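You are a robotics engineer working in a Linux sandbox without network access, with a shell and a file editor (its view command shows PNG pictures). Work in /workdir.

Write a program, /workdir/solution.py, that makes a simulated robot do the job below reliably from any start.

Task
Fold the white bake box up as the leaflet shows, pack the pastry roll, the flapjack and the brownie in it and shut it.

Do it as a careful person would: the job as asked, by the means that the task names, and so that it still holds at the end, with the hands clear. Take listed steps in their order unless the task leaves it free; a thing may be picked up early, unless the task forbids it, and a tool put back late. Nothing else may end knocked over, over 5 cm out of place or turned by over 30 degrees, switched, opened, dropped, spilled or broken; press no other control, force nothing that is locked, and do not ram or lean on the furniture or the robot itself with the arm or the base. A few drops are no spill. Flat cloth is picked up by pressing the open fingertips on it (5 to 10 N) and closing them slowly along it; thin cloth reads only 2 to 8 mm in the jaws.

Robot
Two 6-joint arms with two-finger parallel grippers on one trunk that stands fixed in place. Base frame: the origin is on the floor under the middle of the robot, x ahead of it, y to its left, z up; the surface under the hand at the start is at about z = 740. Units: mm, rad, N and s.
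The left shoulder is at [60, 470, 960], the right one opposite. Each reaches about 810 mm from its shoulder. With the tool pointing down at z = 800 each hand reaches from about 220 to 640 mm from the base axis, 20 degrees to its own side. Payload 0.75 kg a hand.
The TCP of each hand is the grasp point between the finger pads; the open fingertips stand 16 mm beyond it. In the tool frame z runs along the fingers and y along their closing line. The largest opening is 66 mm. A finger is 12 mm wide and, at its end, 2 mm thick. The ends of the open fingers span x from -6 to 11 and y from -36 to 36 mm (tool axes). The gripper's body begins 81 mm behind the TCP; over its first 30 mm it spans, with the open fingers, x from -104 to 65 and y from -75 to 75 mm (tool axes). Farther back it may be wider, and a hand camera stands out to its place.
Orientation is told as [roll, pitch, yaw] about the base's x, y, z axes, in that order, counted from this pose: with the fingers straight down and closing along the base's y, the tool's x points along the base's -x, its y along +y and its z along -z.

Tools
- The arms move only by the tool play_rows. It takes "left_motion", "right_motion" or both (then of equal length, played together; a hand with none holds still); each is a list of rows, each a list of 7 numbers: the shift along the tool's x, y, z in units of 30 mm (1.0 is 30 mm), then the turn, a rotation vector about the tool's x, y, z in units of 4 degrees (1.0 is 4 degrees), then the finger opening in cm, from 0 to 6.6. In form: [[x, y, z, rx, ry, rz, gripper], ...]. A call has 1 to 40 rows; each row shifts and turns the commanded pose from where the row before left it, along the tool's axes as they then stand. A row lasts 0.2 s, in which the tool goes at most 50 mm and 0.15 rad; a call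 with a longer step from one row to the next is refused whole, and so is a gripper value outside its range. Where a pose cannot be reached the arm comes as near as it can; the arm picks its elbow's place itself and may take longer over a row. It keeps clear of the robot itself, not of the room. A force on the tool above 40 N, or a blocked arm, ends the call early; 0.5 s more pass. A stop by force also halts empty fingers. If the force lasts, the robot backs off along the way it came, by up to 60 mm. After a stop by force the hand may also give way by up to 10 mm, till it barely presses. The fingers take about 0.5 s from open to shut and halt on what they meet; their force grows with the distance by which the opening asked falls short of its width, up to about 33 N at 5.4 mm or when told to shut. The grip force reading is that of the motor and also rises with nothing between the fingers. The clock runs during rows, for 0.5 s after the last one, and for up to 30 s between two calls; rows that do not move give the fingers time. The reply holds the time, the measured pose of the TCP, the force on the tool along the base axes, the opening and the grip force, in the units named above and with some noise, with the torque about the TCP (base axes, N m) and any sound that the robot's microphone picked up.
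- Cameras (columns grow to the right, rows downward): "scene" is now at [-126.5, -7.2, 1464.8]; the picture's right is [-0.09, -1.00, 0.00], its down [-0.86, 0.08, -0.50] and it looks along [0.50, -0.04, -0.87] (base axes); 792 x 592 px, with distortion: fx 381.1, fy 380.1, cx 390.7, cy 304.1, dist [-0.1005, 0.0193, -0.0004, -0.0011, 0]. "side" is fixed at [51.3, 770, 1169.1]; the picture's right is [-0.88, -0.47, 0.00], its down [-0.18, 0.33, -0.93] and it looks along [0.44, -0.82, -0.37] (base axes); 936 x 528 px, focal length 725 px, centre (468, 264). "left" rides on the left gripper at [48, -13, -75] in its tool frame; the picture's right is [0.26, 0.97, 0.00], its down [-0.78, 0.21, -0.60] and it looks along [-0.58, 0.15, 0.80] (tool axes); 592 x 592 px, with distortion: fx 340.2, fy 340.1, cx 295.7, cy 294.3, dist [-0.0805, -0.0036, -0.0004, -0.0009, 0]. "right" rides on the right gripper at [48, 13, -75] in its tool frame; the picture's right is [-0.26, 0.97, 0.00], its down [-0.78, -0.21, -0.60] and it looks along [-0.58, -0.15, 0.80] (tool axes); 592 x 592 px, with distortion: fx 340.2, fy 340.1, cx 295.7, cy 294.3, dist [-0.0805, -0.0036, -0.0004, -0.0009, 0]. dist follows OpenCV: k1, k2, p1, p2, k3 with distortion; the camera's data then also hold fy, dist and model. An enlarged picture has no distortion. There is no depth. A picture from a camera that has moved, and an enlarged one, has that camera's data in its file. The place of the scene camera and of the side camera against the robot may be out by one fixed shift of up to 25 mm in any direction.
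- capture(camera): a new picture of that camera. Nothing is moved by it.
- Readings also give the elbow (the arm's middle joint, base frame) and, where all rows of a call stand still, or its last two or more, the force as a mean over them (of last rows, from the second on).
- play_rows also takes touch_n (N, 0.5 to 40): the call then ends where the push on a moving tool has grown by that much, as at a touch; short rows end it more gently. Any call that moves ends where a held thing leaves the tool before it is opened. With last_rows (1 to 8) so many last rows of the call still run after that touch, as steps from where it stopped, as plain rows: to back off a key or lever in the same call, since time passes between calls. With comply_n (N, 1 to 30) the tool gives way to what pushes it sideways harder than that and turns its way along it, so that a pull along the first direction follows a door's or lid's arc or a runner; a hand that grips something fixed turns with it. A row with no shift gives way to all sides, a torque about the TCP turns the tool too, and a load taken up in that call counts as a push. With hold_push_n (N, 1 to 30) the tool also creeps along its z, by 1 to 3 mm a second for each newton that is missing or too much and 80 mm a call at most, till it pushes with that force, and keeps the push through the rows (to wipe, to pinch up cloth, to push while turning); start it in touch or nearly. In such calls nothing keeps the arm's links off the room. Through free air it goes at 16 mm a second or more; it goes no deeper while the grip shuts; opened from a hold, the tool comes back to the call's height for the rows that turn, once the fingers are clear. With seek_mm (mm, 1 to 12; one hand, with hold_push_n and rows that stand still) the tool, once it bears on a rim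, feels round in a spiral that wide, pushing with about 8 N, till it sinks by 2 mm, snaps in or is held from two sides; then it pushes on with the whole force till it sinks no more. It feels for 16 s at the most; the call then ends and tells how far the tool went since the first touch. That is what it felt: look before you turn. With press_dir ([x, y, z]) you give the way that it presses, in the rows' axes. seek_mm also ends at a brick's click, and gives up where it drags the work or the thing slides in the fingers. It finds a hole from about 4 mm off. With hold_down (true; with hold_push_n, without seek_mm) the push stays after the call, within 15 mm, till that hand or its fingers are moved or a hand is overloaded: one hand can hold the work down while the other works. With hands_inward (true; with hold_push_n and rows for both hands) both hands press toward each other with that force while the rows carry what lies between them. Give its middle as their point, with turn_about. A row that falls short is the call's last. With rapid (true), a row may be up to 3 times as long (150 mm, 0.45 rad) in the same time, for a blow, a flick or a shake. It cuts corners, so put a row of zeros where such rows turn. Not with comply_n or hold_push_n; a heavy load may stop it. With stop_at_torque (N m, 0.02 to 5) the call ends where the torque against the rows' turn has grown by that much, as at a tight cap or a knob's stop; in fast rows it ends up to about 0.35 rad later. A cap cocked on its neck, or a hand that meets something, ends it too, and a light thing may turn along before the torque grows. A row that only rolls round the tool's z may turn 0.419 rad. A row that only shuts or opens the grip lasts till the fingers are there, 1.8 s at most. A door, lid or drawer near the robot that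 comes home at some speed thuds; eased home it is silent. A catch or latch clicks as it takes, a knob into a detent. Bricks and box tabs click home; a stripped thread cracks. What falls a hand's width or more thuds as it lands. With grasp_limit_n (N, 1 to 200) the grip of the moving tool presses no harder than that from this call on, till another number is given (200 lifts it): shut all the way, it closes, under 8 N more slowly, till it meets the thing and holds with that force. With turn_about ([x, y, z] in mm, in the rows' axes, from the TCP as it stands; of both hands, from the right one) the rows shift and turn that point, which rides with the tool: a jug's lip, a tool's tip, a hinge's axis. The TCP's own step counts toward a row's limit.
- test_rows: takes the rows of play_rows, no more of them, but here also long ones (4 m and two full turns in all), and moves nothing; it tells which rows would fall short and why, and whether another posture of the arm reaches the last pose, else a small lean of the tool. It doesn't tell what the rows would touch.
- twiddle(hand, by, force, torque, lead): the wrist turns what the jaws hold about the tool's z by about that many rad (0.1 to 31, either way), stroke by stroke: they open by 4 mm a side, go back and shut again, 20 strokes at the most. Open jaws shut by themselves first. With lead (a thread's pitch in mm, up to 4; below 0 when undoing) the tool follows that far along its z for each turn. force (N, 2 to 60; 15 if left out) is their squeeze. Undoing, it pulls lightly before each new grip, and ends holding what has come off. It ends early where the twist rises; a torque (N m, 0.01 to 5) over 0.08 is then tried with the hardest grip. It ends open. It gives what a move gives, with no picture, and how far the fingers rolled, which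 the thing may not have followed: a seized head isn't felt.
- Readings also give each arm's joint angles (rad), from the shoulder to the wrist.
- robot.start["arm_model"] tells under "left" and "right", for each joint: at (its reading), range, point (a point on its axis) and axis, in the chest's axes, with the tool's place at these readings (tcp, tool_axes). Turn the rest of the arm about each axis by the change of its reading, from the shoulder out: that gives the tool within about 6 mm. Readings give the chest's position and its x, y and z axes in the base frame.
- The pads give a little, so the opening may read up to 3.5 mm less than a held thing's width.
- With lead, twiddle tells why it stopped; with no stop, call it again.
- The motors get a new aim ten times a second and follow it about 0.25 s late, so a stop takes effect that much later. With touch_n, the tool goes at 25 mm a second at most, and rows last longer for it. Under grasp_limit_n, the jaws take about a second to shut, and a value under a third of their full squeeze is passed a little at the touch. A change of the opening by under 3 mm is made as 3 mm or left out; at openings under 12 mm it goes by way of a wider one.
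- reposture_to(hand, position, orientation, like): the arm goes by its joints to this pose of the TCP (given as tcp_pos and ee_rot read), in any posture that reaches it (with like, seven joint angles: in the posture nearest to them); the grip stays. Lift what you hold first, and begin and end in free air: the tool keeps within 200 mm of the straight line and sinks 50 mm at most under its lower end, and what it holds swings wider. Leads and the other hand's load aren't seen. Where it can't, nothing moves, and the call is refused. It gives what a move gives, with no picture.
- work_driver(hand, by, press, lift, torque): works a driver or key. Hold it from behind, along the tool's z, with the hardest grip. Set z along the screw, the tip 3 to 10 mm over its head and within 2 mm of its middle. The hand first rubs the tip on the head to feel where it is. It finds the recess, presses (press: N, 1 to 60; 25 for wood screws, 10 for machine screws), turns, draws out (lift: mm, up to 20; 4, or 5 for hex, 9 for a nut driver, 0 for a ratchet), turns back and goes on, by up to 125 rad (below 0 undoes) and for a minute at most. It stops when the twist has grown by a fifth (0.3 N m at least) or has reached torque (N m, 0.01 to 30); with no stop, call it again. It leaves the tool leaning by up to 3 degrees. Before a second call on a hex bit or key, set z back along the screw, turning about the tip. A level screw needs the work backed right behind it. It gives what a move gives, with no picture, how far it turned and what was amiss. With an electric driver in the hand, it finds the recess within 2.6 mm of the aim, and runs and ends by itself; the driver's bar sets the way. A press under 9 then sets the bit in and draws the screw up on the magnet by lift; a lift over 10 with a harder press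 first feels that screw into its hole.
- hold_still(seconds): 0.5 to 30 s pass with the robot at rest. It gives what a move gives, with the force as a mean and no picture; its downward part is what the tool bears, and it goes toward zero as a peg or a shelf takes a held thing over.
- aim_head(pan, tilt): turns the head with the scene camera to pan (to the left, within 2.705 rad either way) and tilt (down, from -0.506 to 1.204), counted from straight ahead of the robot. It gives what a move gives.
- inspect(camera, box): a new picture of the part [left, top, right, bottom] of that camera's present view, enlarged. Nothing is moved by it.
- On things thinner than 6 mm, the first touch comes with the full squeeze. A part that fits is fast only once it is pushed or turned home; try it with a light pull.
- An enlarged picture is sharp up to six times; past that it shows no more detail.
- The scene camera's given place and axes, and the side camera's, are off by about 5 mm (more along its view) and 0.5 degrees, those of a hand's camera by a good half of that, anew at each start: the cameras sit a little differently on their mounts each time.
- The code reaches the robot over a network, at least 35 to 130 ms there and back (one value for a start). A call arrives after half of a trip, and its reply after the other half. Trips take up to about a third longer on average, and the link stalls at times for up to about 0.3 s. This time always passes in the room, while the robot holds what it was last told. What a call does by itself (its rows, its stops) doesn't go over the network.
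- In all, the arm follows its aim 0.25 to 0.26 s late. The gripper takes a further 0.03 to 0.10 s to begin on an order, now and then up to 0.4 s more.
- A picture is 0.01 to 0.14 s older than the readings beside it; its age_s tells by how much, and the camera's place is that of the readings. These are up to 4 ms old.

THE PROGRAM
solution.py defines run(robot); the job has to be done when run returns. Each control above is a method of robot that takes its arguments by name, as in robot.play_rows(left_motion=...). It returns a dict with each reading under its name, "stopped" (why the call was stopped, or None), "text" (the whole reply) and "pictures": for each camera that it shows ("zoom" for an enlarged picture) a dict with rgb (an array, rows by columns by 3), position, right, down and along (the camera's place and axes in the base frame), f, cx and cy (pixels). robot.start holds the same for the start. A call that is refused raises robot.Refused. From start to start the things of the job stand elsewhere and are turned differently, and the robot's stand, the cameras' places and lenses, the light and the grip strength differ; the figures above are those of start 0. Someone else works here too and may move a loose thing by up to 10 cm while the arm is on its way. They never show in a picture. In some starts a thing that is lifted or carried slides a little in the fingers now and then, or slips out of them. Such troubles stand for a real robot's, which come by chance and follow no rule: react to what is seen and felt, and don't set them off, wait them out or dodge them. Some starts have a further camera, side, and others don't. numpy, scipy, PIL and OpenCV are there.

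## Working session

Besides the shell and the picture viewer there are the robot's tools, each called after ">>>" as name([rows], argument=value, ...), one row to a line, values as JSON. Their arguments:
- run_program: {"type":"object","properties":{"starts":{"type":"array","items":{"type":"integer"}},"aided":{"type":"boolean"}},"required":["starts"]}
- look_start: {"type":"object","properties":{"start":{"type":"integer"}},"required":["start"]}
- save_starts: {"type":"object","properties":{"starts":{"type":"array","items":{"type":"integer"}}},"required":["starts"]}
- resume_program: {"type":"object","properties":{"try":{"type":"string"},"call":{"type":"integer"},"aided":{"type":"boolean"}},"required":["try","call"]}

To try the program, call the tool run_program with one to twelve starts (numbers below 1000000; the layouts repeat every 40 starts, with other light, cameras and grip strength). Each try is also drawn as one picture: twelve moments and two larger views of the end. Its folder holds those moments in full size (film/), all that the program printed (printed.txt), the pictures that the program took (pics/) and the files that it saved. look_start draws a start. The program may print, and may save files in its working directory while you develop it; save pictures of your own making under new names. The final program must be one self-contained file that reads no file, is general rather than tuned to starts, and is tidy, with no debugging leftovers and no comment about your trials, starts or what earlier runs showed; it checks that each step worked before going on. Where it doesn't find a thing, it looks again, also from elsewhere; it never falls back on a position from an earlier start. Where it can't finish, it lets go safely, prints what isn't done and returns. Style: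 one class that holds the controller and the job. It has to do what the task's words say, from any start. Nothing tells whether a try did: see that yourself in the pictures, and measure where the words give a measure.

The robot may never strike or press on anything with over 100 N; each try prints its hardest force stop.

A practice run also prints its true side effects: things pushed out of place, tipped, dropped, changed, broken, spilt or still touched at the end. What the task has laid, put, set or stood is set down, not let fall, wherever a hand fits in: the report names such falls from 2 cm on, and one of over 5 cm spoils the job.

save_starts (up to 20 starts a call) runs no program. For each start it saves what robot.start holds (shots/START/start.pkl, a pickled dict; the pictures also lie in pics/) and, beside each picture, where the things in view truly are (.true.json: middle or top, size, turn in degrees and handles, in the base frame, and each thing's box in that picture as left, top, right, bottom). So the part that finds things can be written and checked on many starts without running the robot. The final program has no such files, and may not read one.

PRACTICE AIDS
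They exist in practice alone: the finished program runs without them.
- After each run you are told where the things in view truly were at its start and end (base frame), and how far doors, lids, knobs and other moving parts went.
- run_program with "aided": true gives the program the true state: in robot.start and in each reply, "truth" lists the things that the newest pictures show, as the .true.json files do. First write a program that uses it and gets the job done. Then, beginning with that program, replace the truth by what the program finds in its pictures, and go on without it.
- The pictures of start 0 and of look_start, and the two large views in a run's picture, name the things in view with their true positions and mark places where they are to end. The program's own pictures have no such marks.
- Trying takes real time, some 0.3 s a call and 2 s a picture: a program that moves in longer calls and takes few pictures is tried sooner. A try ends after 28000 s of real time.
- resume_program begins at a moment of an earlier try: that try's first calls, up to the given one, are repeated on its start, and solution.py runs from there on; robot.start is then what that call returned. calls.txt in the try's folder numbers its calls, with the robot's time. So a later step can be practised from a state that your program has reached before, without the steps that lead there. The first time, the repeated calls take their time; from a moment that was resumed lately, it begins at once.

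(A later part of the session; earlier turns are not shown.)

>>> run_program(starts=[135,136,137,138,139,140,141,142,143,144,185,146])

```text
start 135: the program ran to its end; ended at 2179 s after 955 calls; force stops 0; side effects: none; picture: runs/093_start135/film.png
truly, at the start (base frame, mm): white bake box middle [395.0, -103.0, 741.0], turned 175.0 degrees; pastry roll middle [490.0, 331.0, 758.0], turned 2.0 degrees; white bake box inside top [394.0, -105.0, 743.0], turned 175.0 degrees; flapjack middle [487.0, 256.0, 755.0], turned -7.0 degrees; brownie middle [484.0, 178.0, 756.0], turned 6.0 degrees; white bake box back wall middle [385.0, -202.0, 741.0], turned to -0.0 degrees (shut 90.0, open 0.0); white bake box left side middle [511.0, -114.0, 741.0], turned to 0.0 degrees (shut 90.0, open 0.0); white bake box front wall middle [404.0, -4.0, 741.0], turned to -0.0 degrees (shut 90.0, open 0.0); white bake box right side middle [278.0, -92.0, 741.0], turned to 0.0 degrees (shut 90.0, open 0.0); white bake box left back ear middle [502.0, -213.0, 741.0], turned to 0.0 degrees (shut 90.0, open 0.0); white bake box wall top middle [407.0, 25.0, 741.0], turned to -0.0 degrees (shut 90.0, open 0.0); white bake box right back ear middle [269.0, -191.0, 741.0], turned to 0.0 degrees (shut 90.0, open 0.0); white bake box left front ear middle [521.0, -14.0, 741.0], turned to -0.0 degrees (shut 90.0, open 0.0); white bake box right front ear middle [288.0, 7.0, 741.0], turned to -0.0 degrees (shut 90.0, open 0.0); white bake box inner wall middle [409.0, 53.0, 741.0], turned to -0.0 degrees (shut 90.0, open 0.0); white bake box lid middle [376.0, -296.0, 741.0], turned to 0.0 degrees (shut 90.0, open 0.0)
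truly, at the end (base frame, mm): white bake box middle [364.0, -141.0, 741.0], turned -161.0 degrees; pastry roll middle [312.0, -164.0, 757.0], turned -68.0 degrees; white bake box inside top [364.0, -143.0, 743.0], turned -161.0 degrees; flapjack middle [417.0, -127.0, 754.0], turned -69.0 degrees; brownie middle [370.0, -154.0, 755.0], turned -71.0 degrees; orange t-shirt middle [534.0, 554.0, 775.0], its own corners (two of the hem, then the upper outer ends) [[594.0, 578.0, 741.0], [543.0, 531.0, 741.0], [428.0, 565.0, 741.0], [510.0, 593.0, 741.0]], the middle of its top edge [518.0, 575.0, 817.0], 17% lying open; lens cloth middle [487.0, -776.0, 756.0], its own corners [[459.0, -702.0, 741.0], [467.0, -783.0, 741.0], [551.0, -892.0, 741.0], [429.0, -802.0, 741.0]], 24% lying open; baking sheet middle [487.0, 256.0, 744.0], turned -2.0 degrees; white bake box right back ear middle [328.0, -229.0, 767.0], turned to 89.4 degrees (shut 90.0, open 0.0); white bake box back wall middle [389.0, -212.0, 767.0], turned to 87.5 degrees (shut 90.0, open 0.0); white bake box right lid wing middle [284.0, -174.0, 773.0], turned to 92.5 degrees (shut 90.0, open 0.0); white bake box right side middle [277.0, -172.0, 767.0], turned to 89.3 degrees (shut 90.0, open 0.0); white bake box left back ear middle [447.0, -187.0, 767.0], turned to 89.4 degrees (shut 90.0, open 0.0)
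truly, parts that move: white bake box back wall turns from 90 (shut) to 0 (open) degrees: -0 at the start, -0.8 to 90.5 on the way, 87.5 at the end; white bake box left side turns from 90 (shut) to 0 (open) degrees: 0 at the start, 0 to 136.7 on the way, 89.3 at the end; white bake box front wall turns from 90 (shut) to 0 (open) degrees: -0 at the start, -2.5 to 97.3 on the way, 89.4 at the end; white bake box right side turns from 90 (shut) to 0 (open) degrees: 0 at the start, 0 to 136.8 on the way, 89.3 at the end; white bake box left back ear turns from 90 (shut) to 0 (open) degrees: 0 at the start, -4.4 to 152.3 on the way, 89.4 at the end; white bake box wall top turns from 90 (shut) to 0 (open) degrees: -0 at the start, -0.5 to 90 on the way, 88.1 at the end; white bake box right back ear turns from 90 (shut) to 0 (open) degrees: 0 at the start, -3.1 to 151.4 on the way, 89.4 at the end; white bake box left front ear turns from 90 (shut) to 0 (open) degrees: -0 at the start, -4.4 to 139.7 on the way, 89.6 at the end
done: find the flat box
done: measure the right arm
done: draw the box near
done: fold up the nearer side
done: turn the box square
done: measure both arms
done: fold up the other side
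done: fold in the right ears
done: fold in the left ears
done: raise the front wall
done: lock the front wall
done: fold the right wing
done: fold the left wing
done: fold the flap
done: raise the back wall
done: pack the pastry roll
done: pack the flapjack
done: pack the brownie
done: shut the lid

start 136: the program ran to its end; ended at 2240 s after 958 calls; force stops 1, the hardest at 40 N; side effects: none; picture: runs/093_start136/film.png
truly, at the start (base frame, mm): white bake box middle [400.0, -53.0, 741.0], turned -178.0 degrees; pastry roll middle [580.0, 286.0, 758.0], turned -76.0 degrees; white bake box inside top [400.0, -55.0, 743.0], turned -178.0 degrees; flapjack middle [506.0, 273.0, 755.0], turned -85.0 degrees; brownie middle [429.0, 260.0, 756.0], turned -72.0 degrees; white bake box right side middle [283.0, -56.0, 741.0], turned to 0.0 degrees (shut 90.0, open 0.0); baking sheet middle [506.0, 273.0, 744.0], turned -80.0 degrees; white bake box right back ear middle [286.0, -156.0, 741.0], turned to 0.0 degrees (shut 90.0, open 0.0); white bake box right front ear middle [280.0, 43.0, 741.0], turned to -0.0 degrees (shut 90.0, open 0.0); white bake box back wall middle [403.0, -153.0, 741.0], turned to -0.0 degrees (shut 90.0, open 0.0); white bake box front wall middle [397.0, 47.0, 741.0], turned to -0.0 degrees (shut 90.0, open 0.0); white bake box wall top middle [396.0, 75.0, 741.0], turned to -0.0 degrees (shut 90.0, open 0.0); white bake box right lid wing middle [299.0, -253.0, 741.0], turned to 0.0 degrees (shut 90.0, open 0.0); white bake box inner wall middle [396.0, 104.0, 741.0], turned to -0.0 degrees (shut 90.0, open 0.0); white bake box lid middle [405.0, -247.0, 741.0], turned to 0.0 degrees (shut 90.0, open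 0.0); orange t-shirt middle [534.0, 604.0, 775.0], its own corners (two of the hem, then the upper outer ends) [[594.0, 628.0, 741.0], [543.0, 581.0, 741.0], [428.0, 615.0, 741.0], [510.0, 643.0, 741.0]], the middle of its top edge [518.0, 625.0, 817.0], 17% lying open
truly, at the end (base frame, mm): white bake box middle [366.0, -139.0, 741.0], turned -162.0 degrees; pastry roll middle [309.0, -157.0, 757.0], turned -70.0 degrees; white bake box inside top [366.0, -141.0, 743.0], turned -162.0 degrees; flapjack middle [418.0, -126.0, 754.0], turned -74.0 degrees; brownie middle [370.0, -151.0, 755.0], turned -72.0 degrees; orange t-shirt middle [534.0, 604.0, 775.0], its own corners (two of the hem, then the upper outer ends) [[594.0, 628.0, 741.0], [543.0, 581.0, 741.0], [428.0, 615.0, 741.0], [510.0, 643.0, 741.0]], the middle of its top edge [518.0, 625.0, 817.0], 17% lying open; lens cloth middle [487.0, -726.0, 756.0], its own corners [[459.0, -652.0, 741.0], [467.0, -733.0, 741.0], [551.0, -842.0, 741.0], [429.0, -752.0, 741.0]], 24% lying open; baking sheet middle [506.0, 273.0, 744.0], turned -80.0 degrees; white bake box right back ear middle [328.0, -226.0, 767.0], turned to 89.4 degrees (shut 90.0, open 0.0); white bake box back wall middle [389.0, -210.0, 767.0], turned to 87.5 degrees (shut 90.0, open 0.0); white bake box right lid wing middle [284.0, -170.0, 773.0], turned to 88.6 degrees (shut 90.0, open 0.0); white bake box right side middle [278.0, -168.0, 767.0], turned to 89.3 degrees (shut 90.0, open 0.0); white bake box left back ear middle [448.0, -186.0, 767.0], turned to 89.4 degrees (shut 90.0, open 0.0)
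truly, parts that move: white bake box right side turns from 90 (shut) to 0 (open) degrees: 0 at the start, 0 to 140.1 on the way, 89.3 at the end; white bake box right back ear turns from 90 (shut) to 0 (open) degrees: 0 at the start, -8.3 to 153.4 on the way, 89.4 at the end; white bake box right front ear turns from 90 (shut) to 0 (open) degrees: -0 at the start, -8.1 to 141.6 on the way, 89.6 at the end; white bake box back wall turns from 90 (shut) to 0 (open) degrees: -0 at the start, -0.9 to 90.5 on the way, 87.5 at the end; white bake box front wall turns from 90 (shut) to 0 (open) degrees: -0 at the start, -2.2 to 95.5 on the way, 89.4 at the end; white bake box wall top turns from 90 (shut) to 0 (open) degrees: -0 at the start, -0.4 to 96.3 on the way, 89.8 at the end; white bake box right lid wing turns from 90 (shut) to 0 (open) degrees: 0 at the start, 0 to 152.9 on the way, 88.6 at the end; white bake box inner wall turns from 90 (shut) to 0 (open) degrees: -0 at the start, -0 to 109.5 on the way, 89.4 at the end
done: find the flat box
done: measure the right arm
done: draw the box near
done: fold up the nearer side
done: turn the box square
done: measure both arms
done: fold up the other side
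done: fold in the right ears
done: fold in the left ears
done: raise the front wall
done: lock the front wall
done: fold the right wing
done: fold the left wing
done: fold the flap
done: raise the back wall
done: pack the pastry roll
done: pack the flapjack
done: pack the brownie
trying again, as stopped in row 9 (left hand): the force on the tool passed its limit at 40 N (the readings are from after the stop); the commanded pose is now the measured one
done: shut the lid

start 137: the program ran to its end; ended at 2225 s after 971 calls; force stops 0; side effects: none; picture: runs/093_start137/film.png
truly, at the start (base frame, mm): white bake box middle [505.0, -278.0, 741.0], turned -167.0 degrees; pastry roll middle [438.0, 204.0, 758.0], turned -5.0 degrees; white bake box inside top [506.0, -280.0, 743.0], turned -167.0 degrees; flapjack middle [426.0, 130.0, 755.0], turned -14.0 degrees; brownie middle [413.0, 53.0, 756.0], turned -1.0 degrees; white bake box right side middle [391.0, -304.0, 741.0], turned to 0.0 degrees (shut 90.0, open 0.0); white bake box right back ear middle [413.0, -401.0, 741.0], turned to 0.0 degrees (shut 90.0, open 0.0); white bake box right front ear middle [369.0, -207.0, 741.0], turned to -0.0 degrees (shut 90.0, open 0.0); baking sheet middle [426.0, 130.0, 744.0], turned -9.0 degrees; white bake box back wall middle [527.0, -376.0, 741.0], turned to -0.0 degrees (shut 90.0, open 0.0); white bake box front wall middle [483.0, -181.0, 741.0], turned to -0.0 degrees (shut 90.0, open 0.0); white bake box wall top middle [476.0, -153.0, 741.0], turned to -0.0 degrees (shut 90.0, open 0.0); white bake box right lid wing middle [445.0, -494.0, 741.0], turned to 0.0 degrees (shut 90.0, open 0.0); white bake box inner wall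 middle [470.0, -125.0, 741.0], turned to -0.0 degrees (shut 90.0, open 0.0); white bake box lid middle [548.0, -468.0, 741.0], turned to 0.0 degrees (shut 90.0, open 0.0); white bake box left side middle [619.0, -252.0, 741.0], turned to 0.0 degrees (shut 90.0, open 0.0)
truly, at the end (base frame, mm): white bake box middle [375.0, -128.0, 741.0], turned -161.0 degrees; pastry roll middle [316.0, -150.0, 757.0], turned -68.0 degrees; white bake box inside top [375.0, -129.0, 743.0], turned -161.0 degrees; flapjack middle [430.0, -114.0, 754.0], turned -74.0 degrees; brownie middle [378.0, -139.0, 755.0], turned 18.0 degrees; orange t-shirt middle [634.0, 404.0, 775.0], its own corners (two of the hem, then the upper outer ends) [[694.0, 428.0, 741.0], [643.0, 381.0, 741.0], [528.0, 415.0, 741.0], [610.0, 443.0, 741.0]], the middle of its top edge [618.0, 425.0, 817.0], 17% lying open; white bake box right back ear middle [338.0, -216.0, 767.0], turned to 89.4 degrees (shut 90.0, open 0.0); white bake box back wall middle [399.0, -199.0, 767.0], turned to 87.5 degrees (shut 90.0, open 0.0); white bake box right lid wing middle [294.0, -160.0, 773.0], turned to 90.2 degrees (shut 90.0, open 0.0); baking sheet middle [426.0, 130.0, 744.0], turned -9.0 degrees; white bake box right side middle [288.0, -158.0, 767.0], turned to 89.2 degrees (shut 90.0, open 0.0)
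truly, parts that move: white bake box right side turns from 90 (shut) to 0 (open) degrees: 0 at the start, 0 to 140.2 on the way, 89.2 at the end; white bake box right back ear turns from 90 (shut) to 0 (open) degrees: 0 at the start, -8.5 to 152.2 on the way, 89.4 at the end; white bake box right front ear turns from 90 (shut) to 0 (open) degrees: -0 at the start, -8.2 to 143.1 on the way, 89.6 at the end; white bake box back wall turns from 90 (shut) to 0 (open) degrees: -0 at the start, -0.6 to 90.5 on the way, 87.5 at the end; white bake box front wall turns from 90 (shut) to 0 (open) degrees: -0 at the start, -1.9 to 94.9 on the way, 89.4 at the end; white bake box wall top turns from 90 (shut) to 0 (open) degrees: -0 at the start, -0.5 to 97.3 on the way, 88.4 at the end; white bake box right lid wing turns from 90 (shut) to 0 (open) degrees: 0 at the start, 0 to 160.3 on the way, 90.2 at the end; white bake box inner wall turns from 90 (shut) to 0 (open) degrees: -0 at the start, -0 to 109 on the way, 90.8 at the end
done: find the flat box
done: measure the right arm
done: draw the box near
done: fold up the nearer side
done: turn the box square
done: measure both arms
done: fold up the other side
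done: fold in the right ears
done: fold in the left ears
done: raise the front wall
done: lock the front wall
done: fold the right wing
done: fold the left wing
done: fold the flap
done: raise the back wall
done: pack the pastry roll
done: pack the flapjack
done: pack the brownie
done: shut the lid

start 138: the program ran to its end; ended at 2056 s after 887 calls; force stops 1, the hardest at 40 N; side effects: none; picture: runs/093_start138/film.png
truly, at the start (base frame, mm): white bake box middle [405.0, -265.0, 741.0], turned 146.0 degrees; pastry roll middle [526.0, 141.0, 758.0], turned -61.0 degrees; white bake box inside top [404.0, -266.0, 743.0], turned 146.0 degrees; flapjack middle [458.0, 109.0, 755.0], turned -70.0 degrees; brownie middle [387.0, 76.0, 756.0], turned -57.0 degrees; baking sheet middle [458.0, 109.0, 744.0], turned -65.0 degrees; white bake box right side middle [307.0, -200.0, 741.0], turned to 0.0 degrees (shut 90.0, open 0.0); orange t-shirt middle [534.0, 404.0, 775.0], its own corners (two of the hem, then the upper outer ends) [[594.0, 429.0, 741.0], [543.0, 381.0, 741.0], [428.0, 415.0, 741.0], [509.0, 443.0, 741.0]], the middle of its top edge [518.0, 425.0, 817.0], 17% lying open; white bake box right front ear middle [363.0, -117.0, 741.0], turned to -0.0 degrees (shut 90.0, open 0.0); white bake box right back ear middle [252.0, -283.0, 741.0], turned to 0.0 degrees (shut 90.0, open 0.0); white bake box front wall middle [460.0, -182.0, 741.0], turned to -0.0 degrees (shut 90.0, open 0.0); white bake box back wall middle [350.0, -348.0, 741.0], turned to -0.0 degrees (shut 90.0, open 0.0); white bake box wall top middle [476.0, -158.0, 741.0], turned to -0.0 degrees (shut 90.0, open 0.0); white bake box inner wall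 middle [492.0, -134.0, 741.0], turned to -0.0 degrees (shut 90.0, open 0.0); white bake box left side middle [502.0, -330.0, 741.0], turned to 0.0 degrees (shut 90.0, open 0.0); white bake box right lid wing middle [207.0, -370.0, 741.0], turned to 0.0 degrees (shut 90.0, open 0.0)
truly, at the end (base frame, mm): white bake box middle [353.0, -143.0, 741.0], turned -163.0 degrees; pastry roll middle [298.0, -163.0, 757.0], turned -72.0 degrees; white bake box inside top [354.0, -144.0, 743.0], turned -163.0 degrees; flapjack middle [407.0, -129.0, 754.0], turned -72.0 degrees; brownie middle [357.0, -154.0, 755.0], turned -73.0 degrees; orange t-shirt middle [534.0, 404.0, 775.0], its own corners (two of the hem, then the upper outer ends) [[594.0, 429.0, 741.0], [543.0, 381.0, 741.0], [428.0, 415.0, 741.0], [509.0, 443.0, 741.0]], the middle of its top edge [518.0, 425.0, 817.0], 17% lying open; white bake box right back ear middle [314.0, -229.0, 767.0], turned to 89.4 degrees (shut 90.0, open 0.0); white bake box back wall middle [376.0, -214.0, 767.0], turned to 87.5 degrees (shut 90.0, open 0.0); white bake box right lid wing middle [273.0, -172.0, 773.0], turned to 93.0 degrees (shut 90.0, open 0.0); white bake box right side middle [266.0, -170.0, 767.0], turned to 89.3 degrees (shut 90.0, open 0.0); white bake box left back ear middle [435.0, -191.0, 767.0], turned to 89.4 degrees (shut 90.0, open 0.0)
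truly, parts that move: white bake box right side turns from 90 (shut) to 0 (open) degrees: 0 at the start, 0 to 141.1 on the way, 89.3 at the end; white bake box right front ear turns from 90 (shut) to 0 (open) degrees: -0 at the start, -10.1 to 141.5 on the way, 89.6 at the end; white bake box right back ear turns from 90 (shut) to 0 (open) degrees: 0 at the start, -10.3 to 152.2 on the way, 89.4 at the end; white bake box front wall turns from 90 (shut) to 0 (open) degrees: -0 at the start, -0.5 to 95.6 on the way, 89.4 at the end; white bake box back wall turns from 90 (shut) to 0 (open) degrees: -0 at the start, -0.6 to 90.5 on the way, 87.5 at the end; white bake box wall top turns from 90 (shut) to 0 (open) degrees: -0 at the start, -0.5 to 93.8 on the way, 89.5 at the end; white bake box inner wall turns from 90 (shut) to 0 (open) degrees: -0 at the start, -0 to 108.6 on the way, 89.7 at the end; white bake box left side turns from 90 (shut) to 0 (open) degrees: 0 at the start, 0 to 135.2 on the way, 89.3 at the end
done: find the flat box
done: measure the right arm
done: draw the box near
done: fold up the nearer side
done: turn the box square
done: measure both arms
done: fold up the other side
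done: fold in the right ears
done: fold in the left ears
done: raise the front wall
done: lock the front wall
done: fold the right wing
trying again, as stopped in row 2 (right hand): the force on the tool passed its limit at 40 N (the readings are from after the stop); the commanded pose is now the measured one
done: fold the left wing
done: fold the flap
done: raise the back wall
done: pack the pastry roll
done: pack the flapjack
done: pack the brownie
done: shut the lid

start 139: the program ran to its end; ended at 2373 s after 1008 calls; force stops 0; side effects: none; picture: runs/093_start139/film.png
truly, at the start (base frame, mm): white bake box middle [395.0, -194.0, 741.0], turned -179.0 degrees; pastry roll middle [417.0, 202.0, 758.0], turned -29.0 degrees; white bake box inside top [395.0, -195.0, 743.0], turned -179.0 degrees; flapjack middle [376.0, 139.0, 755.0], turned -38.0 degrees; brownie middle [333.0, 74.0, 756.0], turned -25.0 degrees; white bake box back wall middle [397.0, -293.0, 741.0], turned to -0.0 degrees (shut 90.0, open 0.0); baking sheet middle [376.0, 139.0, 744.0], turned -33.0 degrees; white bake box left side middle [512.0, -192.0, 741.0], turned to 0.0 degrees (shut 90.0, open 0.0); white bake box front wall middle [393.0, -94.0, 741.0], turned to -0.0 degrees (shut 90.0, open 0.0); white bake box right side middle [278.0, -196.0, 741.0], turned to 0.0 degrees (shut 90.0, open 0.0); white bake box left back ear middle [514.0, -291.0, 741.0], turned to 0.0 degrees (shut 90.0, open 0.0); white bake box wall top middle [393.0, -65.0, 741.0], turned to -0.0 degrees (shut 90.0, open 0.0); white bake box right back ear middle [280.0, -295.0, 741.0], turned to 0.0 degrees (shut 90.0, open 0.0); white bake box left front ear middle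 [510.0, -92.0, 741.0], turned to -0.0 degrees (shut 90.0, open 0.0); white bake box right front ear middle [276.0, -96.0, 741.0], turned to -0.0 degrees (shut 90.0, open 0.0); white bake box inner wall middle [392.0, -37.0, 741.0], turned to -0.0 degrees (shut 90.0, open 0.0)
truly, at the end (base frame, mm): white bake box middle [363.0, -135.0, 741.0], turned -159.0 degrees; pastry roll middle [309.0, -160.0, 757.0], turned -67.0 degrees; white bake box inside top [364.0, -137.0, 743.0], turned -159.0 degrees; flapjack middle [414.0, -117.0, 754.0], turned -69.0 degrees; brownie middle [369.0, -145.0, 755.0], turned -70.0 degrees; orange t-shirt middle [534.0, 454.0, 775.0], its own corners (two of the hem, then the upper outer ends) [[594.0, 478.0, 741.0], [543.0, 431.0, 741.0], [428.0, 465.0, 741.0], [510.0, 493.0, 741.0]], the middle of its top edge [518.0, 475.0, 817.0], 17% lying open; white bake box right back ear middle [329.0, -224.0, 767.0], turned to 89.4 degrees (shut 90.0, open 0.0); white bake box back wall middle [390.0, -205.0, 767.0], turned to 87.5 degrees (shut 90.0, open 0.0); lens cloth middle [487.0, -876.0, 756.0], its own corners [[459.0, -802.0, 741.0], [467.0, -883.0, 741.0], [551.0, -992.0, 741.0], [429.0, -902.0, 741.0]], 24% lying open; baking sheet middle [376.0, 139.0, 744.0], turned -33.0 degrees; white bake box right lid wing middle [284.0, -169.0, 773.0], turned to 92.9 degrees (shut 90.0, open 0.0); white bake box right side middle [278.0, -167.0, 767.0], turned to 89.3 degrees (shut 90.0, open 0.0)
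truly, parts that move: white bake box back wall turns from 90 (shut) to 0 (open) degrees: -0 at the start, -0.9 to 90.5 on the way, 87.5 at the end; white bake box left side turns from 90 (shut) to 0 (open) degrees: 0 at the start, 0 to 142 on the way, 89.3 at the end; white bake box front wall turns from 90 (shut) to 0 (open) degrees: -0 at the start, -1.9 to 94.3 on the way, 89.4 at the end; white bake box right side turns from 90 (shut) to 0 (open) degrees: 0 at the start, 0 to 141.2 on the way, 89.3 at the end; white bake box left back ear turns from 90 (shut) to 0 (open) degrees: 0 at the start, -12.3 to 153 on the way, 89.4 at the end; white bake box wall top turns from 90 (shut) to 0 (open) degrees: -0 at the start, -0.4 to 97.5 on the way, 89.6 at the end; white bake box right back ear turns from 90 (shut) to 0 (open) degrees: 0 at the start, -10.6 to 152.2 on the way, 89.4 at the end; white bake box left front ear turns from 90 (shut) to 0 (open) degrees: -0 at the start, -12 to 136.6 on the way, 89.6 at the end
done: find the flat box
done: measure the right arm
done: draw the box near
done: fold up the nearer side
done: turn the box square
done: measure both arms
done: fold up the other side
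done: fold in the right ears
done: fold in the left ears
done: raise the front wall
done: lock the front wall
done: fold the right wing
done: fold the left wing
done: fold the flap
done: raise the back wall
done: pack the pastry roll
trying again, as stopped in row 12 (left hand): the held thing left the tool; the commanded pose is now the measured one
trying again, as it has slipped out of the fingers
trying again, as it has slipped out of the fingers
trying again, as it has slipped out of the fingers
done: pack the flapjack
done: pack the brownie
done: shut the lid

start 140: the program ran to its end; ended at 2260 s after 974 calls; force stops 2, the hardest at 40 N; side effects: none; picture: runs/093_start140/film.png
truly, at the start (base frame, mm): white bake box middle [393.0, -145.0, 741.0], turned 176.0 degrees; pastry roll middle [448.0, 216.0, 758.0], turned 140.0 degrees; white bake box inside top [393.0, -146.0, 743.0], turned 176.0 degrees; flapjack middle [501.0, 270.0, 755.0], turned 131.0 degrees; brownie middle [555.0, 326.0, 756.0], turned 144.0 degrees; baking sheet middle [501.0, 270.0, 744.0], turned 136.0 degrees; white bake box right front ear middle [283.0, -37.0, 741.0], turned to -0.0 degrees (shut 90.0, open 0.0); white bake box right side middle [276.0, -137.0, 741.0], turned to 0.0 degrees (shut 90.0, open 0.0); white bake box front wall middle [400.0, -45.0, 741.0], turned to -0.0 degrees (shut 90.0, open 0.0); white bake box wall top middle [402.0, -16.0, 741.0], turned to -0.0 degrees (shut 90.0, open 0.0); white bake box inner wall middle [404.0, 12.0, 741.0], turned to -0.0 degrees (shut 90.0, open 0.0); white bake box right back ear middle [270.0, -236.0, 741.0], turned to 0.0 degrees (shut 90.0, open 0.0); orange t-shirt middle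 [534.0, 554.0, 775.0], its own corners (two of the hem, then the upper outer ends) [[594.0, 578.0, 741.0], [543.0, 531.0, 741.0], [428.0, 565.0, 741.0], [510.0, 593.0, 741.0]], the middle of its top edge [518.0, 575.0, 817.0], 17% lying open; white bake box back wall middle [387.0, -244.0, 741.0], turned to -0.0 degrees (shut 90.0, open 0.0); white bake box left front ear middle [517.0, -53.0, 741.0], turned to -0.0 degrees (shut 90.0, open 0.0); white bake box left side middle [510.0, -153.0, 741.0], turned to 0.0 degrees (shut 90.0, open 0.0)
truly, at the end (base frame, mm): white bake box middle [365.0, -143.0, 741.0], turned -163.0 degrees; pastry roll middle [313.0, -160.0, 757.0], turned 108.0 degrees; white bake box inside top [365.0, -145.0, 743.0], turned -163.0 degrees; flapjack middle [419.0, -130.0, 754.0], turned 108.0 degrees; brownie middle [370.0, -152.0, 755.0], turned 107.0 degrees; orange t-shirt middle [534.0, 554.0, 775.0], its own corners (two of the hem, then the upper outer ends) [[594.0, 578.0, 741.0], [543.0, 531.0, 741.0], [428.0, 565.0, 741.0], [510.0, 593.0, 741.0]], the middle of its top edge [518.0, 575.0, 817.0], 17% lying open; lens cloth middle [487.0, -776.0, 756.0], its own corners [[459.0, -702.0, 741.0], [467.0, -783.0, 741.0], [551.0, -892.0, 741.0], [429.0, -802.0, 741.0]], 24% lying open; baking sheet middle [501.0, 270.0, 744.0], turned 136.0 degrees; white bake box right back ear middle [325.0, -229.0, 767.0], turned to 89.4 degrees (shut 90.0, open 0.0); white bake box back wall middle [387.0, -215.0, 767.0], turned to 87.5 degrees (shut 90.0, open 0.0); white bake box right lid wing middle [284.0, -172.0, 773.0], turned to 92.7 degrees (shut 90.0, open 0.0); white bake box right side middle [277.0, -170.0, 767.0], turned to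 89.3 degrees (shut 90.0, open 0.0); white bake box left back ear middle [446.0, -192.0, 767.0], turned to 89.5 degrees (shut 90.0, open 0.0)
truly, parts that move: white bake box right front ear turns from 90 (shut) to 0 (open) degrees: -0 at the start, -6.7 to 140.8 on the way, 89.6 at the end; white bake box right side turns from 90 (shut) to 0 (open) degrees: 0 at the start, 0 to 139.4 on the way, 89.3 at the end; white bake box front wall turns from 90 (shut) to 0 (open) degrees: -0 at the start, -2.2 to 94 on the way, 89.4 at the end; white bake box wall top turns from 90 (shut) to 0 (open) degrees: -0 at the start, -0.5 to 90.3 on the way, 86.8 at the end; white bake box inner wall turns from 90 (shut) to 0 (open) degrees: -0 at the start, -1.4 to 120.8 on the way, 92.4 at the end; white bake box right back ear turns from 90 (shut) to 0 (open) degrees: 0 at the start, -6.8 to 152.3 on the way, 89.4 at the end; white bake box back wall turns from 90 (shut) to 0 (open) degrees: -0 at the start, -0.7 to 90.5 on the way, 87.5 at the end; white bake box left front ear turns from 90 (shut) to 0 (open) degrees: -0 at the start, -9.4 to 139.1 on the way, 89.6 at the end
done: find the flat box
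done: measure the right arm
done: draw the box near
done: fold up the nearer side
done: turn the box square
done: measure both arms
done: fold up the other side
done: fold in the right ears
done: fold in the left ears
done: raise the front wall
pressing no harder, as stopped in row 1 (right hand): the force on the tool passed its limit at 40 N (the readings are from after the stop); the commanded pose is now the measured one
done: lock the front wall
done: fold the right wing
done: fold the left wing
done: fold the flap
done: raise the back wall
done: pack the pastry roll
done: pack the flapjack
done: pack the brownie
trying again, as stopped in row 10 (left hand): the force on the tool passed its limit at 40 N (the readings are from after the stop); the commanded pose is now the measured one
done: shut the lid

start 141: the program ran to its end; ended at 2221 s after 969 calls; force stops 0; side effects: none; picture: runs/093_start141/film.png
truly, at the start (base frame, mm): white bake box middle [461.0, -171.0, 741.0], turned 177.0 degrees; pastry roll middle [465.0, 99.0, 758.0], turned -151.0 degrees; white bake box inside top [461.0, -173.0, 743.0], turned 177.0 degrees; flapjack middle [433.0, 167.0, 755.0], turned -160.0 degrees; brownie middle [400.0, 237.0, 756.0], turned -147.0 degrees; white bake box right front ear middle [349.0, -65.0, 741.0], turned to -0.0 degrees (shut 90.0, open 0.0); white bake box right side middle [344.0, -165.0, 741.0], turned to 0.0 degrees (shut 90.0, open 0.0); baking sheet middle [433.0, 167.0, 744.0], turned -155.0 degrees; white bake box front wall middle [466.0, -71.0, 741.0], turned to -0.0 degrees (shut 90.0, open 0.0); white bake box wall top middle [467.0, -43.0, 741.0], turned to -0.0 degrees (shut 90.0, open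 0.0); white bake box right back ear middle [339.0, -264.0, 741.0], turned to 0.0 degrees (shut 90.0, open 0.0); white bake box inner wall middle [469.0, -14.0, 741.0], turned to -0.0 degrees (shut 90.0, open 0.0); white bake box back wall middle [456.0, -271.0, 741.0], turned to -0.0 degrees (shut 90.0, open 0.0); white bake box left front ear middle [583.0, -77.0, 741.0], turned to -0.0 degrees (shut 90.0, open 0.0); white bake box left side middle [578.0, -177.0, 741.0], turned to 0.0 degrees (shut 90.0, open 0.0); white bake box right lid wing middle [345.0, -363.0, 741.0], turned to 0.0 degrees (shut 90.0, open 0.0)
truly, at the end (base frame, mm): white bake box middle [358.0, -138.0, 741.0], turned -162.0 degrees; pastry roll middle [304.0, -168.0, 757.0], turned 114.0 degrees; white bake box inside top [358.0, -140.0, 743.0], turned -162.0 degrees; flapjack middle [414.0, -127.0, 754.0], turned 103.0 degrees; brownie middle [361.0, -153.0, 755.0], turned -163.0 degrees; orange t-shirt middle [584.0, 454.0, 775.0], its own corners (two of the hem, then the upper outer ends) [[644.0, 478.0, 741.0], [593.0, 431.0, 741.0], [478.0, 465.0, 741.0], [560.0, 493.0, 741.0]], the middle of its top edge [568.0, 475.0, 817.0], 17% lying open; white bake box right back ear middle [319.0, -225.0, 767.0], turned to 89.4 degrees (shut 90.0, open 0.0); white bake box back wall middle [380.0, -210.0, 767.0], turned to 87.5 degrees (shut 90.0, open 0.0); baking sheet middle [433.0, 167.0, 744.0], turned -155.0 degrees; white bake box right lid wing middle [276.0, -168.0, 773.0], turned to 89.2 degrees (shut 90.0, open 0.0); white bake box right side middle [270.0, -166.0, 767.0], turned to 89.3 degrees (shut 90.0, open 0.0); white bake box left back ear middle [439.0, -186.0, 767.0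], turned to 89.4 degrees (shut 90.0, open 0.0)
truly, parts that move: white bake box right front ear turns from 90 (shut) to 0 (open) degrees: -0 at the start, -8.9 to 141.9 on the way, 89.6 at the end; white bake box right side turns from 90 (shut) to 0 (open) degrees: 0 at the start, 0 to 140.5 on the way, 89.3 at the end; white bake box front wall turns from 90 (shut) to 0 (open) degrees: -0 at the start, -1.8 to 94.2 on the way, 89.4 at the end; white bake box wall top turns from 90 (shut) to 0 (open) degrees: -0 at the start, -0.5 to 96.6 on the way, 88.7 at the end; white bake box right back ear turns from 90 (shut) to 0 (open) degrees: 0 at the start, -9.1 to 152.7 on the way, 89.4 at the end; white bake box inner wall turns from 90 (shut) to 0 (open) degrees: -0 at the start, -0 to 108.8 on the way, 90.5 at the end; white bake box back wall turns from 90 (shut) to 0 (open) degrees: -0 at the start, -1 to 90.5 on the way, 87.5 at the end; white bake box left front ear turns from 90 (shut) to 0 (open) degrees: -0 at the start, -7.7 to 139.5 on the way, 89.6 at the end
done: find the flat box
done: measure the right arm
done: draw the box near
done: fold up the nearer side
done: turn the box square
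done: measure both arms
done: fold up the other side
done: fold in the right ears
done: fold in the left ears
done: raise the front wall
done: lock the front wall
done: fold the right wing
done: fold the left wing
done: fold the flap
done: raise the back wall
done: pack the pastry roll
done: pack the flapjack
done: pack the brownie
done: shut the lid

start 142: the program ran to its end; ended at 2147 s after 933 calls; force stops 0; side effects: bake brownie broken; picture: runs/093_start142/film.png
truly, at the start (base frame, mm): white bake box middle [452.0, -207.0, 741.0], turned -177.0 degrees; pastry roll middle [402.0, 203.0, 758.0], turned 13.0 degrees; white bake box inside top [452.0, -209.0, 743.0], turned -177.0 degrees; flapjack middle [414.0, 129.0, 755.0], turned 4.0 degrees; brownie middle [426.0, 52.0, 756.0], turned 17.0 degrees; white bake box right front ear middle [330.0, -113.0, 741.0], turned to -0.0 degrees (shut 90.0, open 0.0); white bake box right side middle [335.0, -213.0, 741.0], turned to 0.0 degrees (shut 90.0, open 0.0); white bake box front wall middle [446.0, -107.0, 741.0], turned to -0.0 degrees (shut 90.0, open 0.0); white bake box wall top middle [445.0, -78.0, 741.0], turned to -0.0 degrees (shut 90.0, open 0.0); white bake box inner wall middle [443.0, -50.0, 741.0], turned to -0.0 degrees (shut 90.0, open 0.0); white bake box right back ear middle [340.0, -312.0, 741.0], turned to 0.0 degrees (shut 90.0, open 0.0); white bake box back wall middle [457.0, -306.0, 741.0], turned to -0.0 degrees (shut 90.0, open 0.0); baking sheet middle [414.0, 129.0, 744.0], turned 9.0 degrees; white bake box left front ear middle [563.0, -101.0, 741.0], turned to -0.0 degrees (shut 90.0, open 0.0); white bake box left side middle [569.0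, -201.0, 741.0], turned to 0.0 degrees (shut 90.0, open 0.0); white bake box right lid wing middle [356.0, -410.0, 741.0], turned to 0.0 degrees (shut 90.0, open 0.0)
truly, at the end (base frame, mm): white bake box middle [363.0, -139.0, 741.0], turned -161.0 degrees; pastry roll middle [307.0, -161.0, 757.0], turned -66.0 degrees; white bake box inside top [364.0, -141.0, 743.0], turned -161.0 degrees; flapjack middle [412.0, -106.0, 754.0], turned -67.0 degrees; brownie middle [370.0, -152.0, 753.0], turned 18.0 degrees; orange t-shirt middle [584.0, 454.0, 775.0], its own corners (two of the hem, then the upper outer ends) [[644.0, 478.0, 741.0], [593.0, 431.0, 741.0], [478.0, 465.0, 741.0], [560.0, 493.0, 741.0]], the middle of its top edge [568.0, 475.0, 817.0], 17% lying open; white bake box right back ear middle [326.0, -227.0, 767.0], turned to 89.5 degrees (shut 90.0, open 0.0); white bake box back wall middle [388.0, -210.0, 767.0], turned to 88.2 degrees (shut 90.0, open 0.0); white bake box right lid wing middle [282.0, -170.0, 774.0], turned to 90.8 degrees (shut 90.0, open 0.0); white bake box right side middle [276.0, -169.0, 767.0], turned to 89.2 degrees (shut 90.0, open 0.0); baking sheet middle [414.0, 129.0, 744.0], turned 9.0 degrees; white bake box left back ear middle [446.0, -186.0, 767.0], turned to 89.5 degrees (shut 90.0, open 0.0); lens cloth middle [537.0, -876.0, 756.0], its own corners [[509.0, -802.0, 741.0], [517.0, -883.0, 741.0], [601.0, -992.0, 741.0], [479.0, -902.0, 741.0]], 24% lying open
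truly, parts that move: white bake box right front ear turns from 90 (shut) to 0 (open) degrees: -0 at the start, -8.5 to 141.4 on the way, 89.6 at the end; white bake box right side turns from 90 (shut) to 0 (open) degrees: 0 at the start, 0 to 140.3 on the way, 89.2 at the end; white bake box front wall turns from 90 (shut) to 0 (open) degrees: -0 at the start, -1.4 to 94.7 on the way, 89.4 at the end; white bake box wall top turns from 90 (shut) to 0 (open) degrees: -0 at the start, -0.5 to 96.9 on the way, 88.6 at the end; white bake box inner wall turns from 90 (shut) to 0 (open) degrees: -0 at the start, -0 to 108.7 on the way, 90.6 at the end; white bake box right back ear turns from 90 (shut) to 0 (open) degrees: 0 at the start, -8.7 to 152.3 on the way, 89.5 at the end; white bake box back wall turns from 90 (shut) to 0 (open) degrees: -0 at the start, -0.8 to 90.5 on the way, 88.2 at the end; white bake box left front ear turns from 90 (shut) to 0 (open) degrees: -0 at the start, -6.7 to 140.9 on the way, 89.6 at the end
done: find the flat box
done: measure the right arm
done: draw the box near
done: fold up the nearer side
done: turn the box square
done: measure both arms
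done: fold up the other side
done: fold in the right ears
done: fold in the left ears
done: raise the front wall
done: lock the front wall
done: fold the right wing
done: fold the left wing
done: fold the flap
done: raise the back wall
done: pack the pastry roll
trying again, as stopped in row 18 (left hand): the held thing left the tool; the commanded pose is now the measured one
done: pack the flapjack
done: pack the brownie
done: shut the lid

start 143: the program ran to its end; ended at 1992 s after 866 calls; force stops 0; side effects: none; picture: runs/093_start143/film.png
truly, at the start (base frame, mm): white bake box middle [437.0, -331.0, 741.0], turned 146.0 degrees; pastry roll middle [341.0, 65.0, 758.0], turned 132.0 degrees; white bake box inside top [436.0, -332.0, 743.0], turned 146.0 degrees; flapjack middle [400.0, 111.0, 755.0], turned 123.0 degrees; brownie middle [461.0, 159.0, 756.0], turned 136.0 degrees; baking sheet middle [400.0, 111.0, 744.0], turned 128.0 degrees; white bake box right side middle [339.0, -266.0, 741.0], turned to 0.0 degrees (shut 90.0, open 0.0); white bake box right front ear middle [395.0, -183.0, 741.0], turned to -0.0 degrees (shut 90.0, open 0.0); white bake box front wall middle [492.0, -248.0, 741.0], turned to -0.0 degrees (shut 90.0, open 0.0); white bake box right back ear middle [284.0, -348.0, 741.0], turned to 0.0 degrees (shut 90.0, open 0.0); white bake box wall top middle [508.0, -224.0, 741.0], turned to -0.0 degrees (shut 90.0, open 0.0); white bake box back wall middle [381.0, -414.0, 741.0], turned to -0.0 degrees (shut 90.0, open 0.0); white bake box inner wall middle [524.0, -201.0, 741.0], turned to -0.0 degrees (shut 90.0, open 0.0); white bake box left side middle [534.0, -396.0, 741.0],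 turned to 0.0 degrees (shut 90.0, open 0.0); white bake box left front ear middle [589.0, -313.0, 741.0], turned to -0.0 degrees (shut 90.0, open 0.0); white bake box right lid wing middle [238.0, -436.0, 741.0], turned to 0.0 degrees (shut 90.0, open 0.0)
truly, at the end (base frame, mm): white bake box middle [363.0, -137.0, 741.0], turned -160.0 degrees; pastry roll middle [312.0, -158.0, 757.0], turned 113.0 degrees; white bake box inside top [364.0, -138.0, 743.0], turned -160.0 degrees; flapjack middle [419.0, -124.0, 754.0], turned 107.0 degrees; brownie middle [371.0, -150.0, 755.0], turned 110.0 degrees; orange t-shirt middle [584.0, 404.0, 775.0], its own corners (two of the hem, then the upper outer ends) [[644.0, 428.0, 741.0], [593.0, 381.0, 741.0], [478.0, 415.0, 741.0], [560.0, 443.0, 741.0]], the middle of its top edge [568.0, 425.0, 817.0], 17% lying open; white bake box right back ear middle [327.0, -225.0, 767.0], turned to 89.4 degrees (shut 90.0, open 0.0); white bake box back wall middle [388.0, -208.0, 767.0], turned to 87.5 degrees (shut 90.0, open 0.0); white bake box right lid wing middle [284.0, -169.0, 773.0], turned to 95.3 degrees (shut 90.0, open 0.0); white bake box right side middle [276.0, -168.0, 767.0], turned to 89.2 degrees (shut 90.0, open 0.0); white bake box left back ear middle [446.0, -183.0, 767.0], turned to 89.4 degrees (shut 90.0, open 0.0)
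truly, parts that move: white bake box right side turns from 90 (shut) to 0 (open) degrees: 0 at the start, 0 to 140.9 on the way, 89.2 at the end; white bake box right front ear turns from 90 (shut) to 0 (open) degrees: -0 at the start, -9.8 to 141.5 on the way, 89.6 at the end; white bake box front wall turns from 90 (shut) to 0 (open) degrees: -0 at the start, -1.4 to 98.6 on the way, 89.4 at the end; white bake box right back ear turns from 90 (shut) to 0 (open) degrees: 0 at the start, -10 to 152 on the way, 89.4 at the end; white bake box wall top turns from 90 (shut) to 0 (open) degrees: -0 at the start, -0.4 to 91 on the way, 87.9 at the end; white bake box back wall turns from 90 (shut) to 0 (open) degrees: -0 at the start, -1 to 90.5 on the way, 87.5 at the end; white bake box inner wall turns from 90 (shut) to 0 (open) degrees: -0 at the start, -0 to 108.4 on the way, 91.3 at the end; white bake box left side turns from 90 (shut) to 0 (open) degrees: 0 at the start, 0 to 135.9 on the way, 89.2 at the end
done: find the flat box
done: measure the right arm
done: draw the box near
done: fold up the nearer side
done: turn the box square
done: measure both arms
done: fold up the other side
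done: fold in the right ears
done: fold in the left ears
done: raise the front wall
done: lock the front wall
done: fold the right wing
done: fold the left wing
done: fold the flap
done: raise the back wall
done: pack the pastry roll
done: pack the flapjack
done: pack the brownie
done: shut the lid

start 144: the program ran to its end; ended at 2370 s after 1034 calls; force stops 0; side effects: none; picture: runs/093_start144/film.png
truly, at the start (base frame, mm): white bake box middle [451.0, -48.0, 741.0], turned 163.0 degrees; pastry roll middle [467.0, 327.0, 758.0], turned -75.0 degrees; white bake box inside top [451.0, -49.0, 743.0], turned 163.0 degrees; flapjack middle [394.0, 313.0, 755.0], turned -84.0 degrees; brownie middle [317.0, 298.0, 756.0], turned -71.0 degrees; baking sheet middle [394.0, 313.0, 744.0], turned -79.0 degrees; white bake box right side middle [339.0, -14.0, 741.0], turned to 0.0 degrees (shut 90.0, open 0.0); white bake box right back ear middle [311.0, -109.0, 741.0], turned to 0.0 degrees (shut 90.0, open 0.0); white bake box right front ear middle [369.0, 82.0, 741.0], turned to -0.0 degrees (shut 90.0, open 0.0); orange t-shirt middle [534.0, 604.0, 775.0], its own corners (two of the hem, then the upper outer ends) [[594.0, 628.0, 741.0], [543.0, 581.0, 741.0], [428.0, 615.0, 741.0], [510.0, 643.0, 741.0]], the middle of its top edge [518.0, 625.0, 817.0], 17% lying open; white bake box back wall middle [422.0, -143.0, 741.0], turned to -0.0 degrees (shut 90.0, open 0.0); white bake box right lid wing middle [292.0, -206.0, 741.0], turned to 0.0 degrees (shut 90.0, open 0.0); white bake box inner wall middle [497.0, 103.0, 741.0], turned to -0.0 degrees (shut 90.0, open 0.0); white bake box front wall middle [480.0, 48.0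, 741.0], turned to -0.0 degrees (shut 90.0, open 0.0); white bake box wall top middle [489.0, 75.0, 741.0], turned to -0.0 degrees (shut 90.0, open 0.0); white bake box lid middle [395.0, -234.0, 741.0], turned to 0.0 degrees (shut 90.0, open 0.0)
truly, at the end (base frame, mm): white bake box middle [368.0, -141.0, 741.0], turned -161.0 degrees; pastry roll middle [318.0, -163.0, 757.0], turned -71.0 degrees; white bake box inside top [369.0, -143.0, 743.0], turned -161.0 degrees; flapjack middle [422.0, -129.0, 754.0], turned -69.0 degrees; brownie middle [376.0, -154.0, 755.0], turned -72.0 degrees; baking sheet middle [394.0, 313.0, 744.0], turned -79.0 degrees; orange t-shirt middle [534.0, 604.0, 775.0], its own corners (two of the hem, then the upper outer ends) [[594.0, 628.0, 741.0], [543.0, 581.0, 741.0], [428.0, 615.0, 741.0], [510.0, 643.0, 741.0]], the middle of its top edge [518.0, 625.0, 817.0], 17% lying open; lens cloth middle [487.0, -726.0, 756.0], its own corners [[459.0, -652.0, 741.0], [467.0, -733.0, 741.0], [551.0, -842.0, 741.0], [429.0, -752.0, 741.0]], 24% lying open; white bake box right back ear middle [331.0, -229.0, 767.0], turned to 89.4 degrees (shut 90.0, open 0.0); white bake box back wall middle [392.0, -212.0, 767.0], turned to 87.5 degrees (shut 90.0, open 0.0); white bake box right lid wing middle [288.0, -173.0, 773.0], turned to 91.2 degrees (shut 90.0, open 0.0); white bake box right side middle [281.0, -170.0, 767.0], turned to 89.3 degrees (shut 90.0, open 0.0)
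truly, parts that move: white bake box right side turns from 90 (shut) to 0 (open) degrees: 0 at the start, 0 to 140.7 on the way, 89.3 at the end; white bake box right back ear turns from 90 (shut) to 0 (open) degrees: 0 at the start, -9.4 to 151.1 on the way, 89.4 at the end; white bake box right front ear turns from 90 (shut) to 0 (open) degrees: -0 at the start, -9.2 to 140.6 on the way, 89.6 at the end; white bake box back wall turns from 90 (shut) to 0 (open) degrees: -0 at the start, -0.9 to 90.5 on the way, 87.5 at the end; white bake box right lid wing turns from 90 (shut) to 0 (open) degrees: 0 at the start, 0 to 157.7 on the way, 91.2 at the end; white bake box inner wall turns from 90 (shut) to 0 (open) degrees: -0 at the start, -0.9 to 110.9 on the way, 92 at the end; white bake box front wall turns from 90 (shut) to 0 (open) degrees: -0 at the start, -1.9 to 92.3 on the way, 89.4 at the end; white bake box wall top turns from 90 (shut) to 0 (open) degrees: -0 at the start, -0.3 to 91.1 on the way, 87.2 at the end
done: find the flat box
done: measure the right arm
done: draw the box near
done: fold up the nearer side
done: turn the box square
done: measure both arms
done: fold up the other side
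done: fold in the right ears
done: fold in the left ears
done: raise the front wall
done: lock the front wall
done: fold the right wing
done: fold the left wing
done: fold the flap
done: raise the back wall
done: pack the pastry roll
done: pack the flapjack
done: pack the brownie
done: shut the lid

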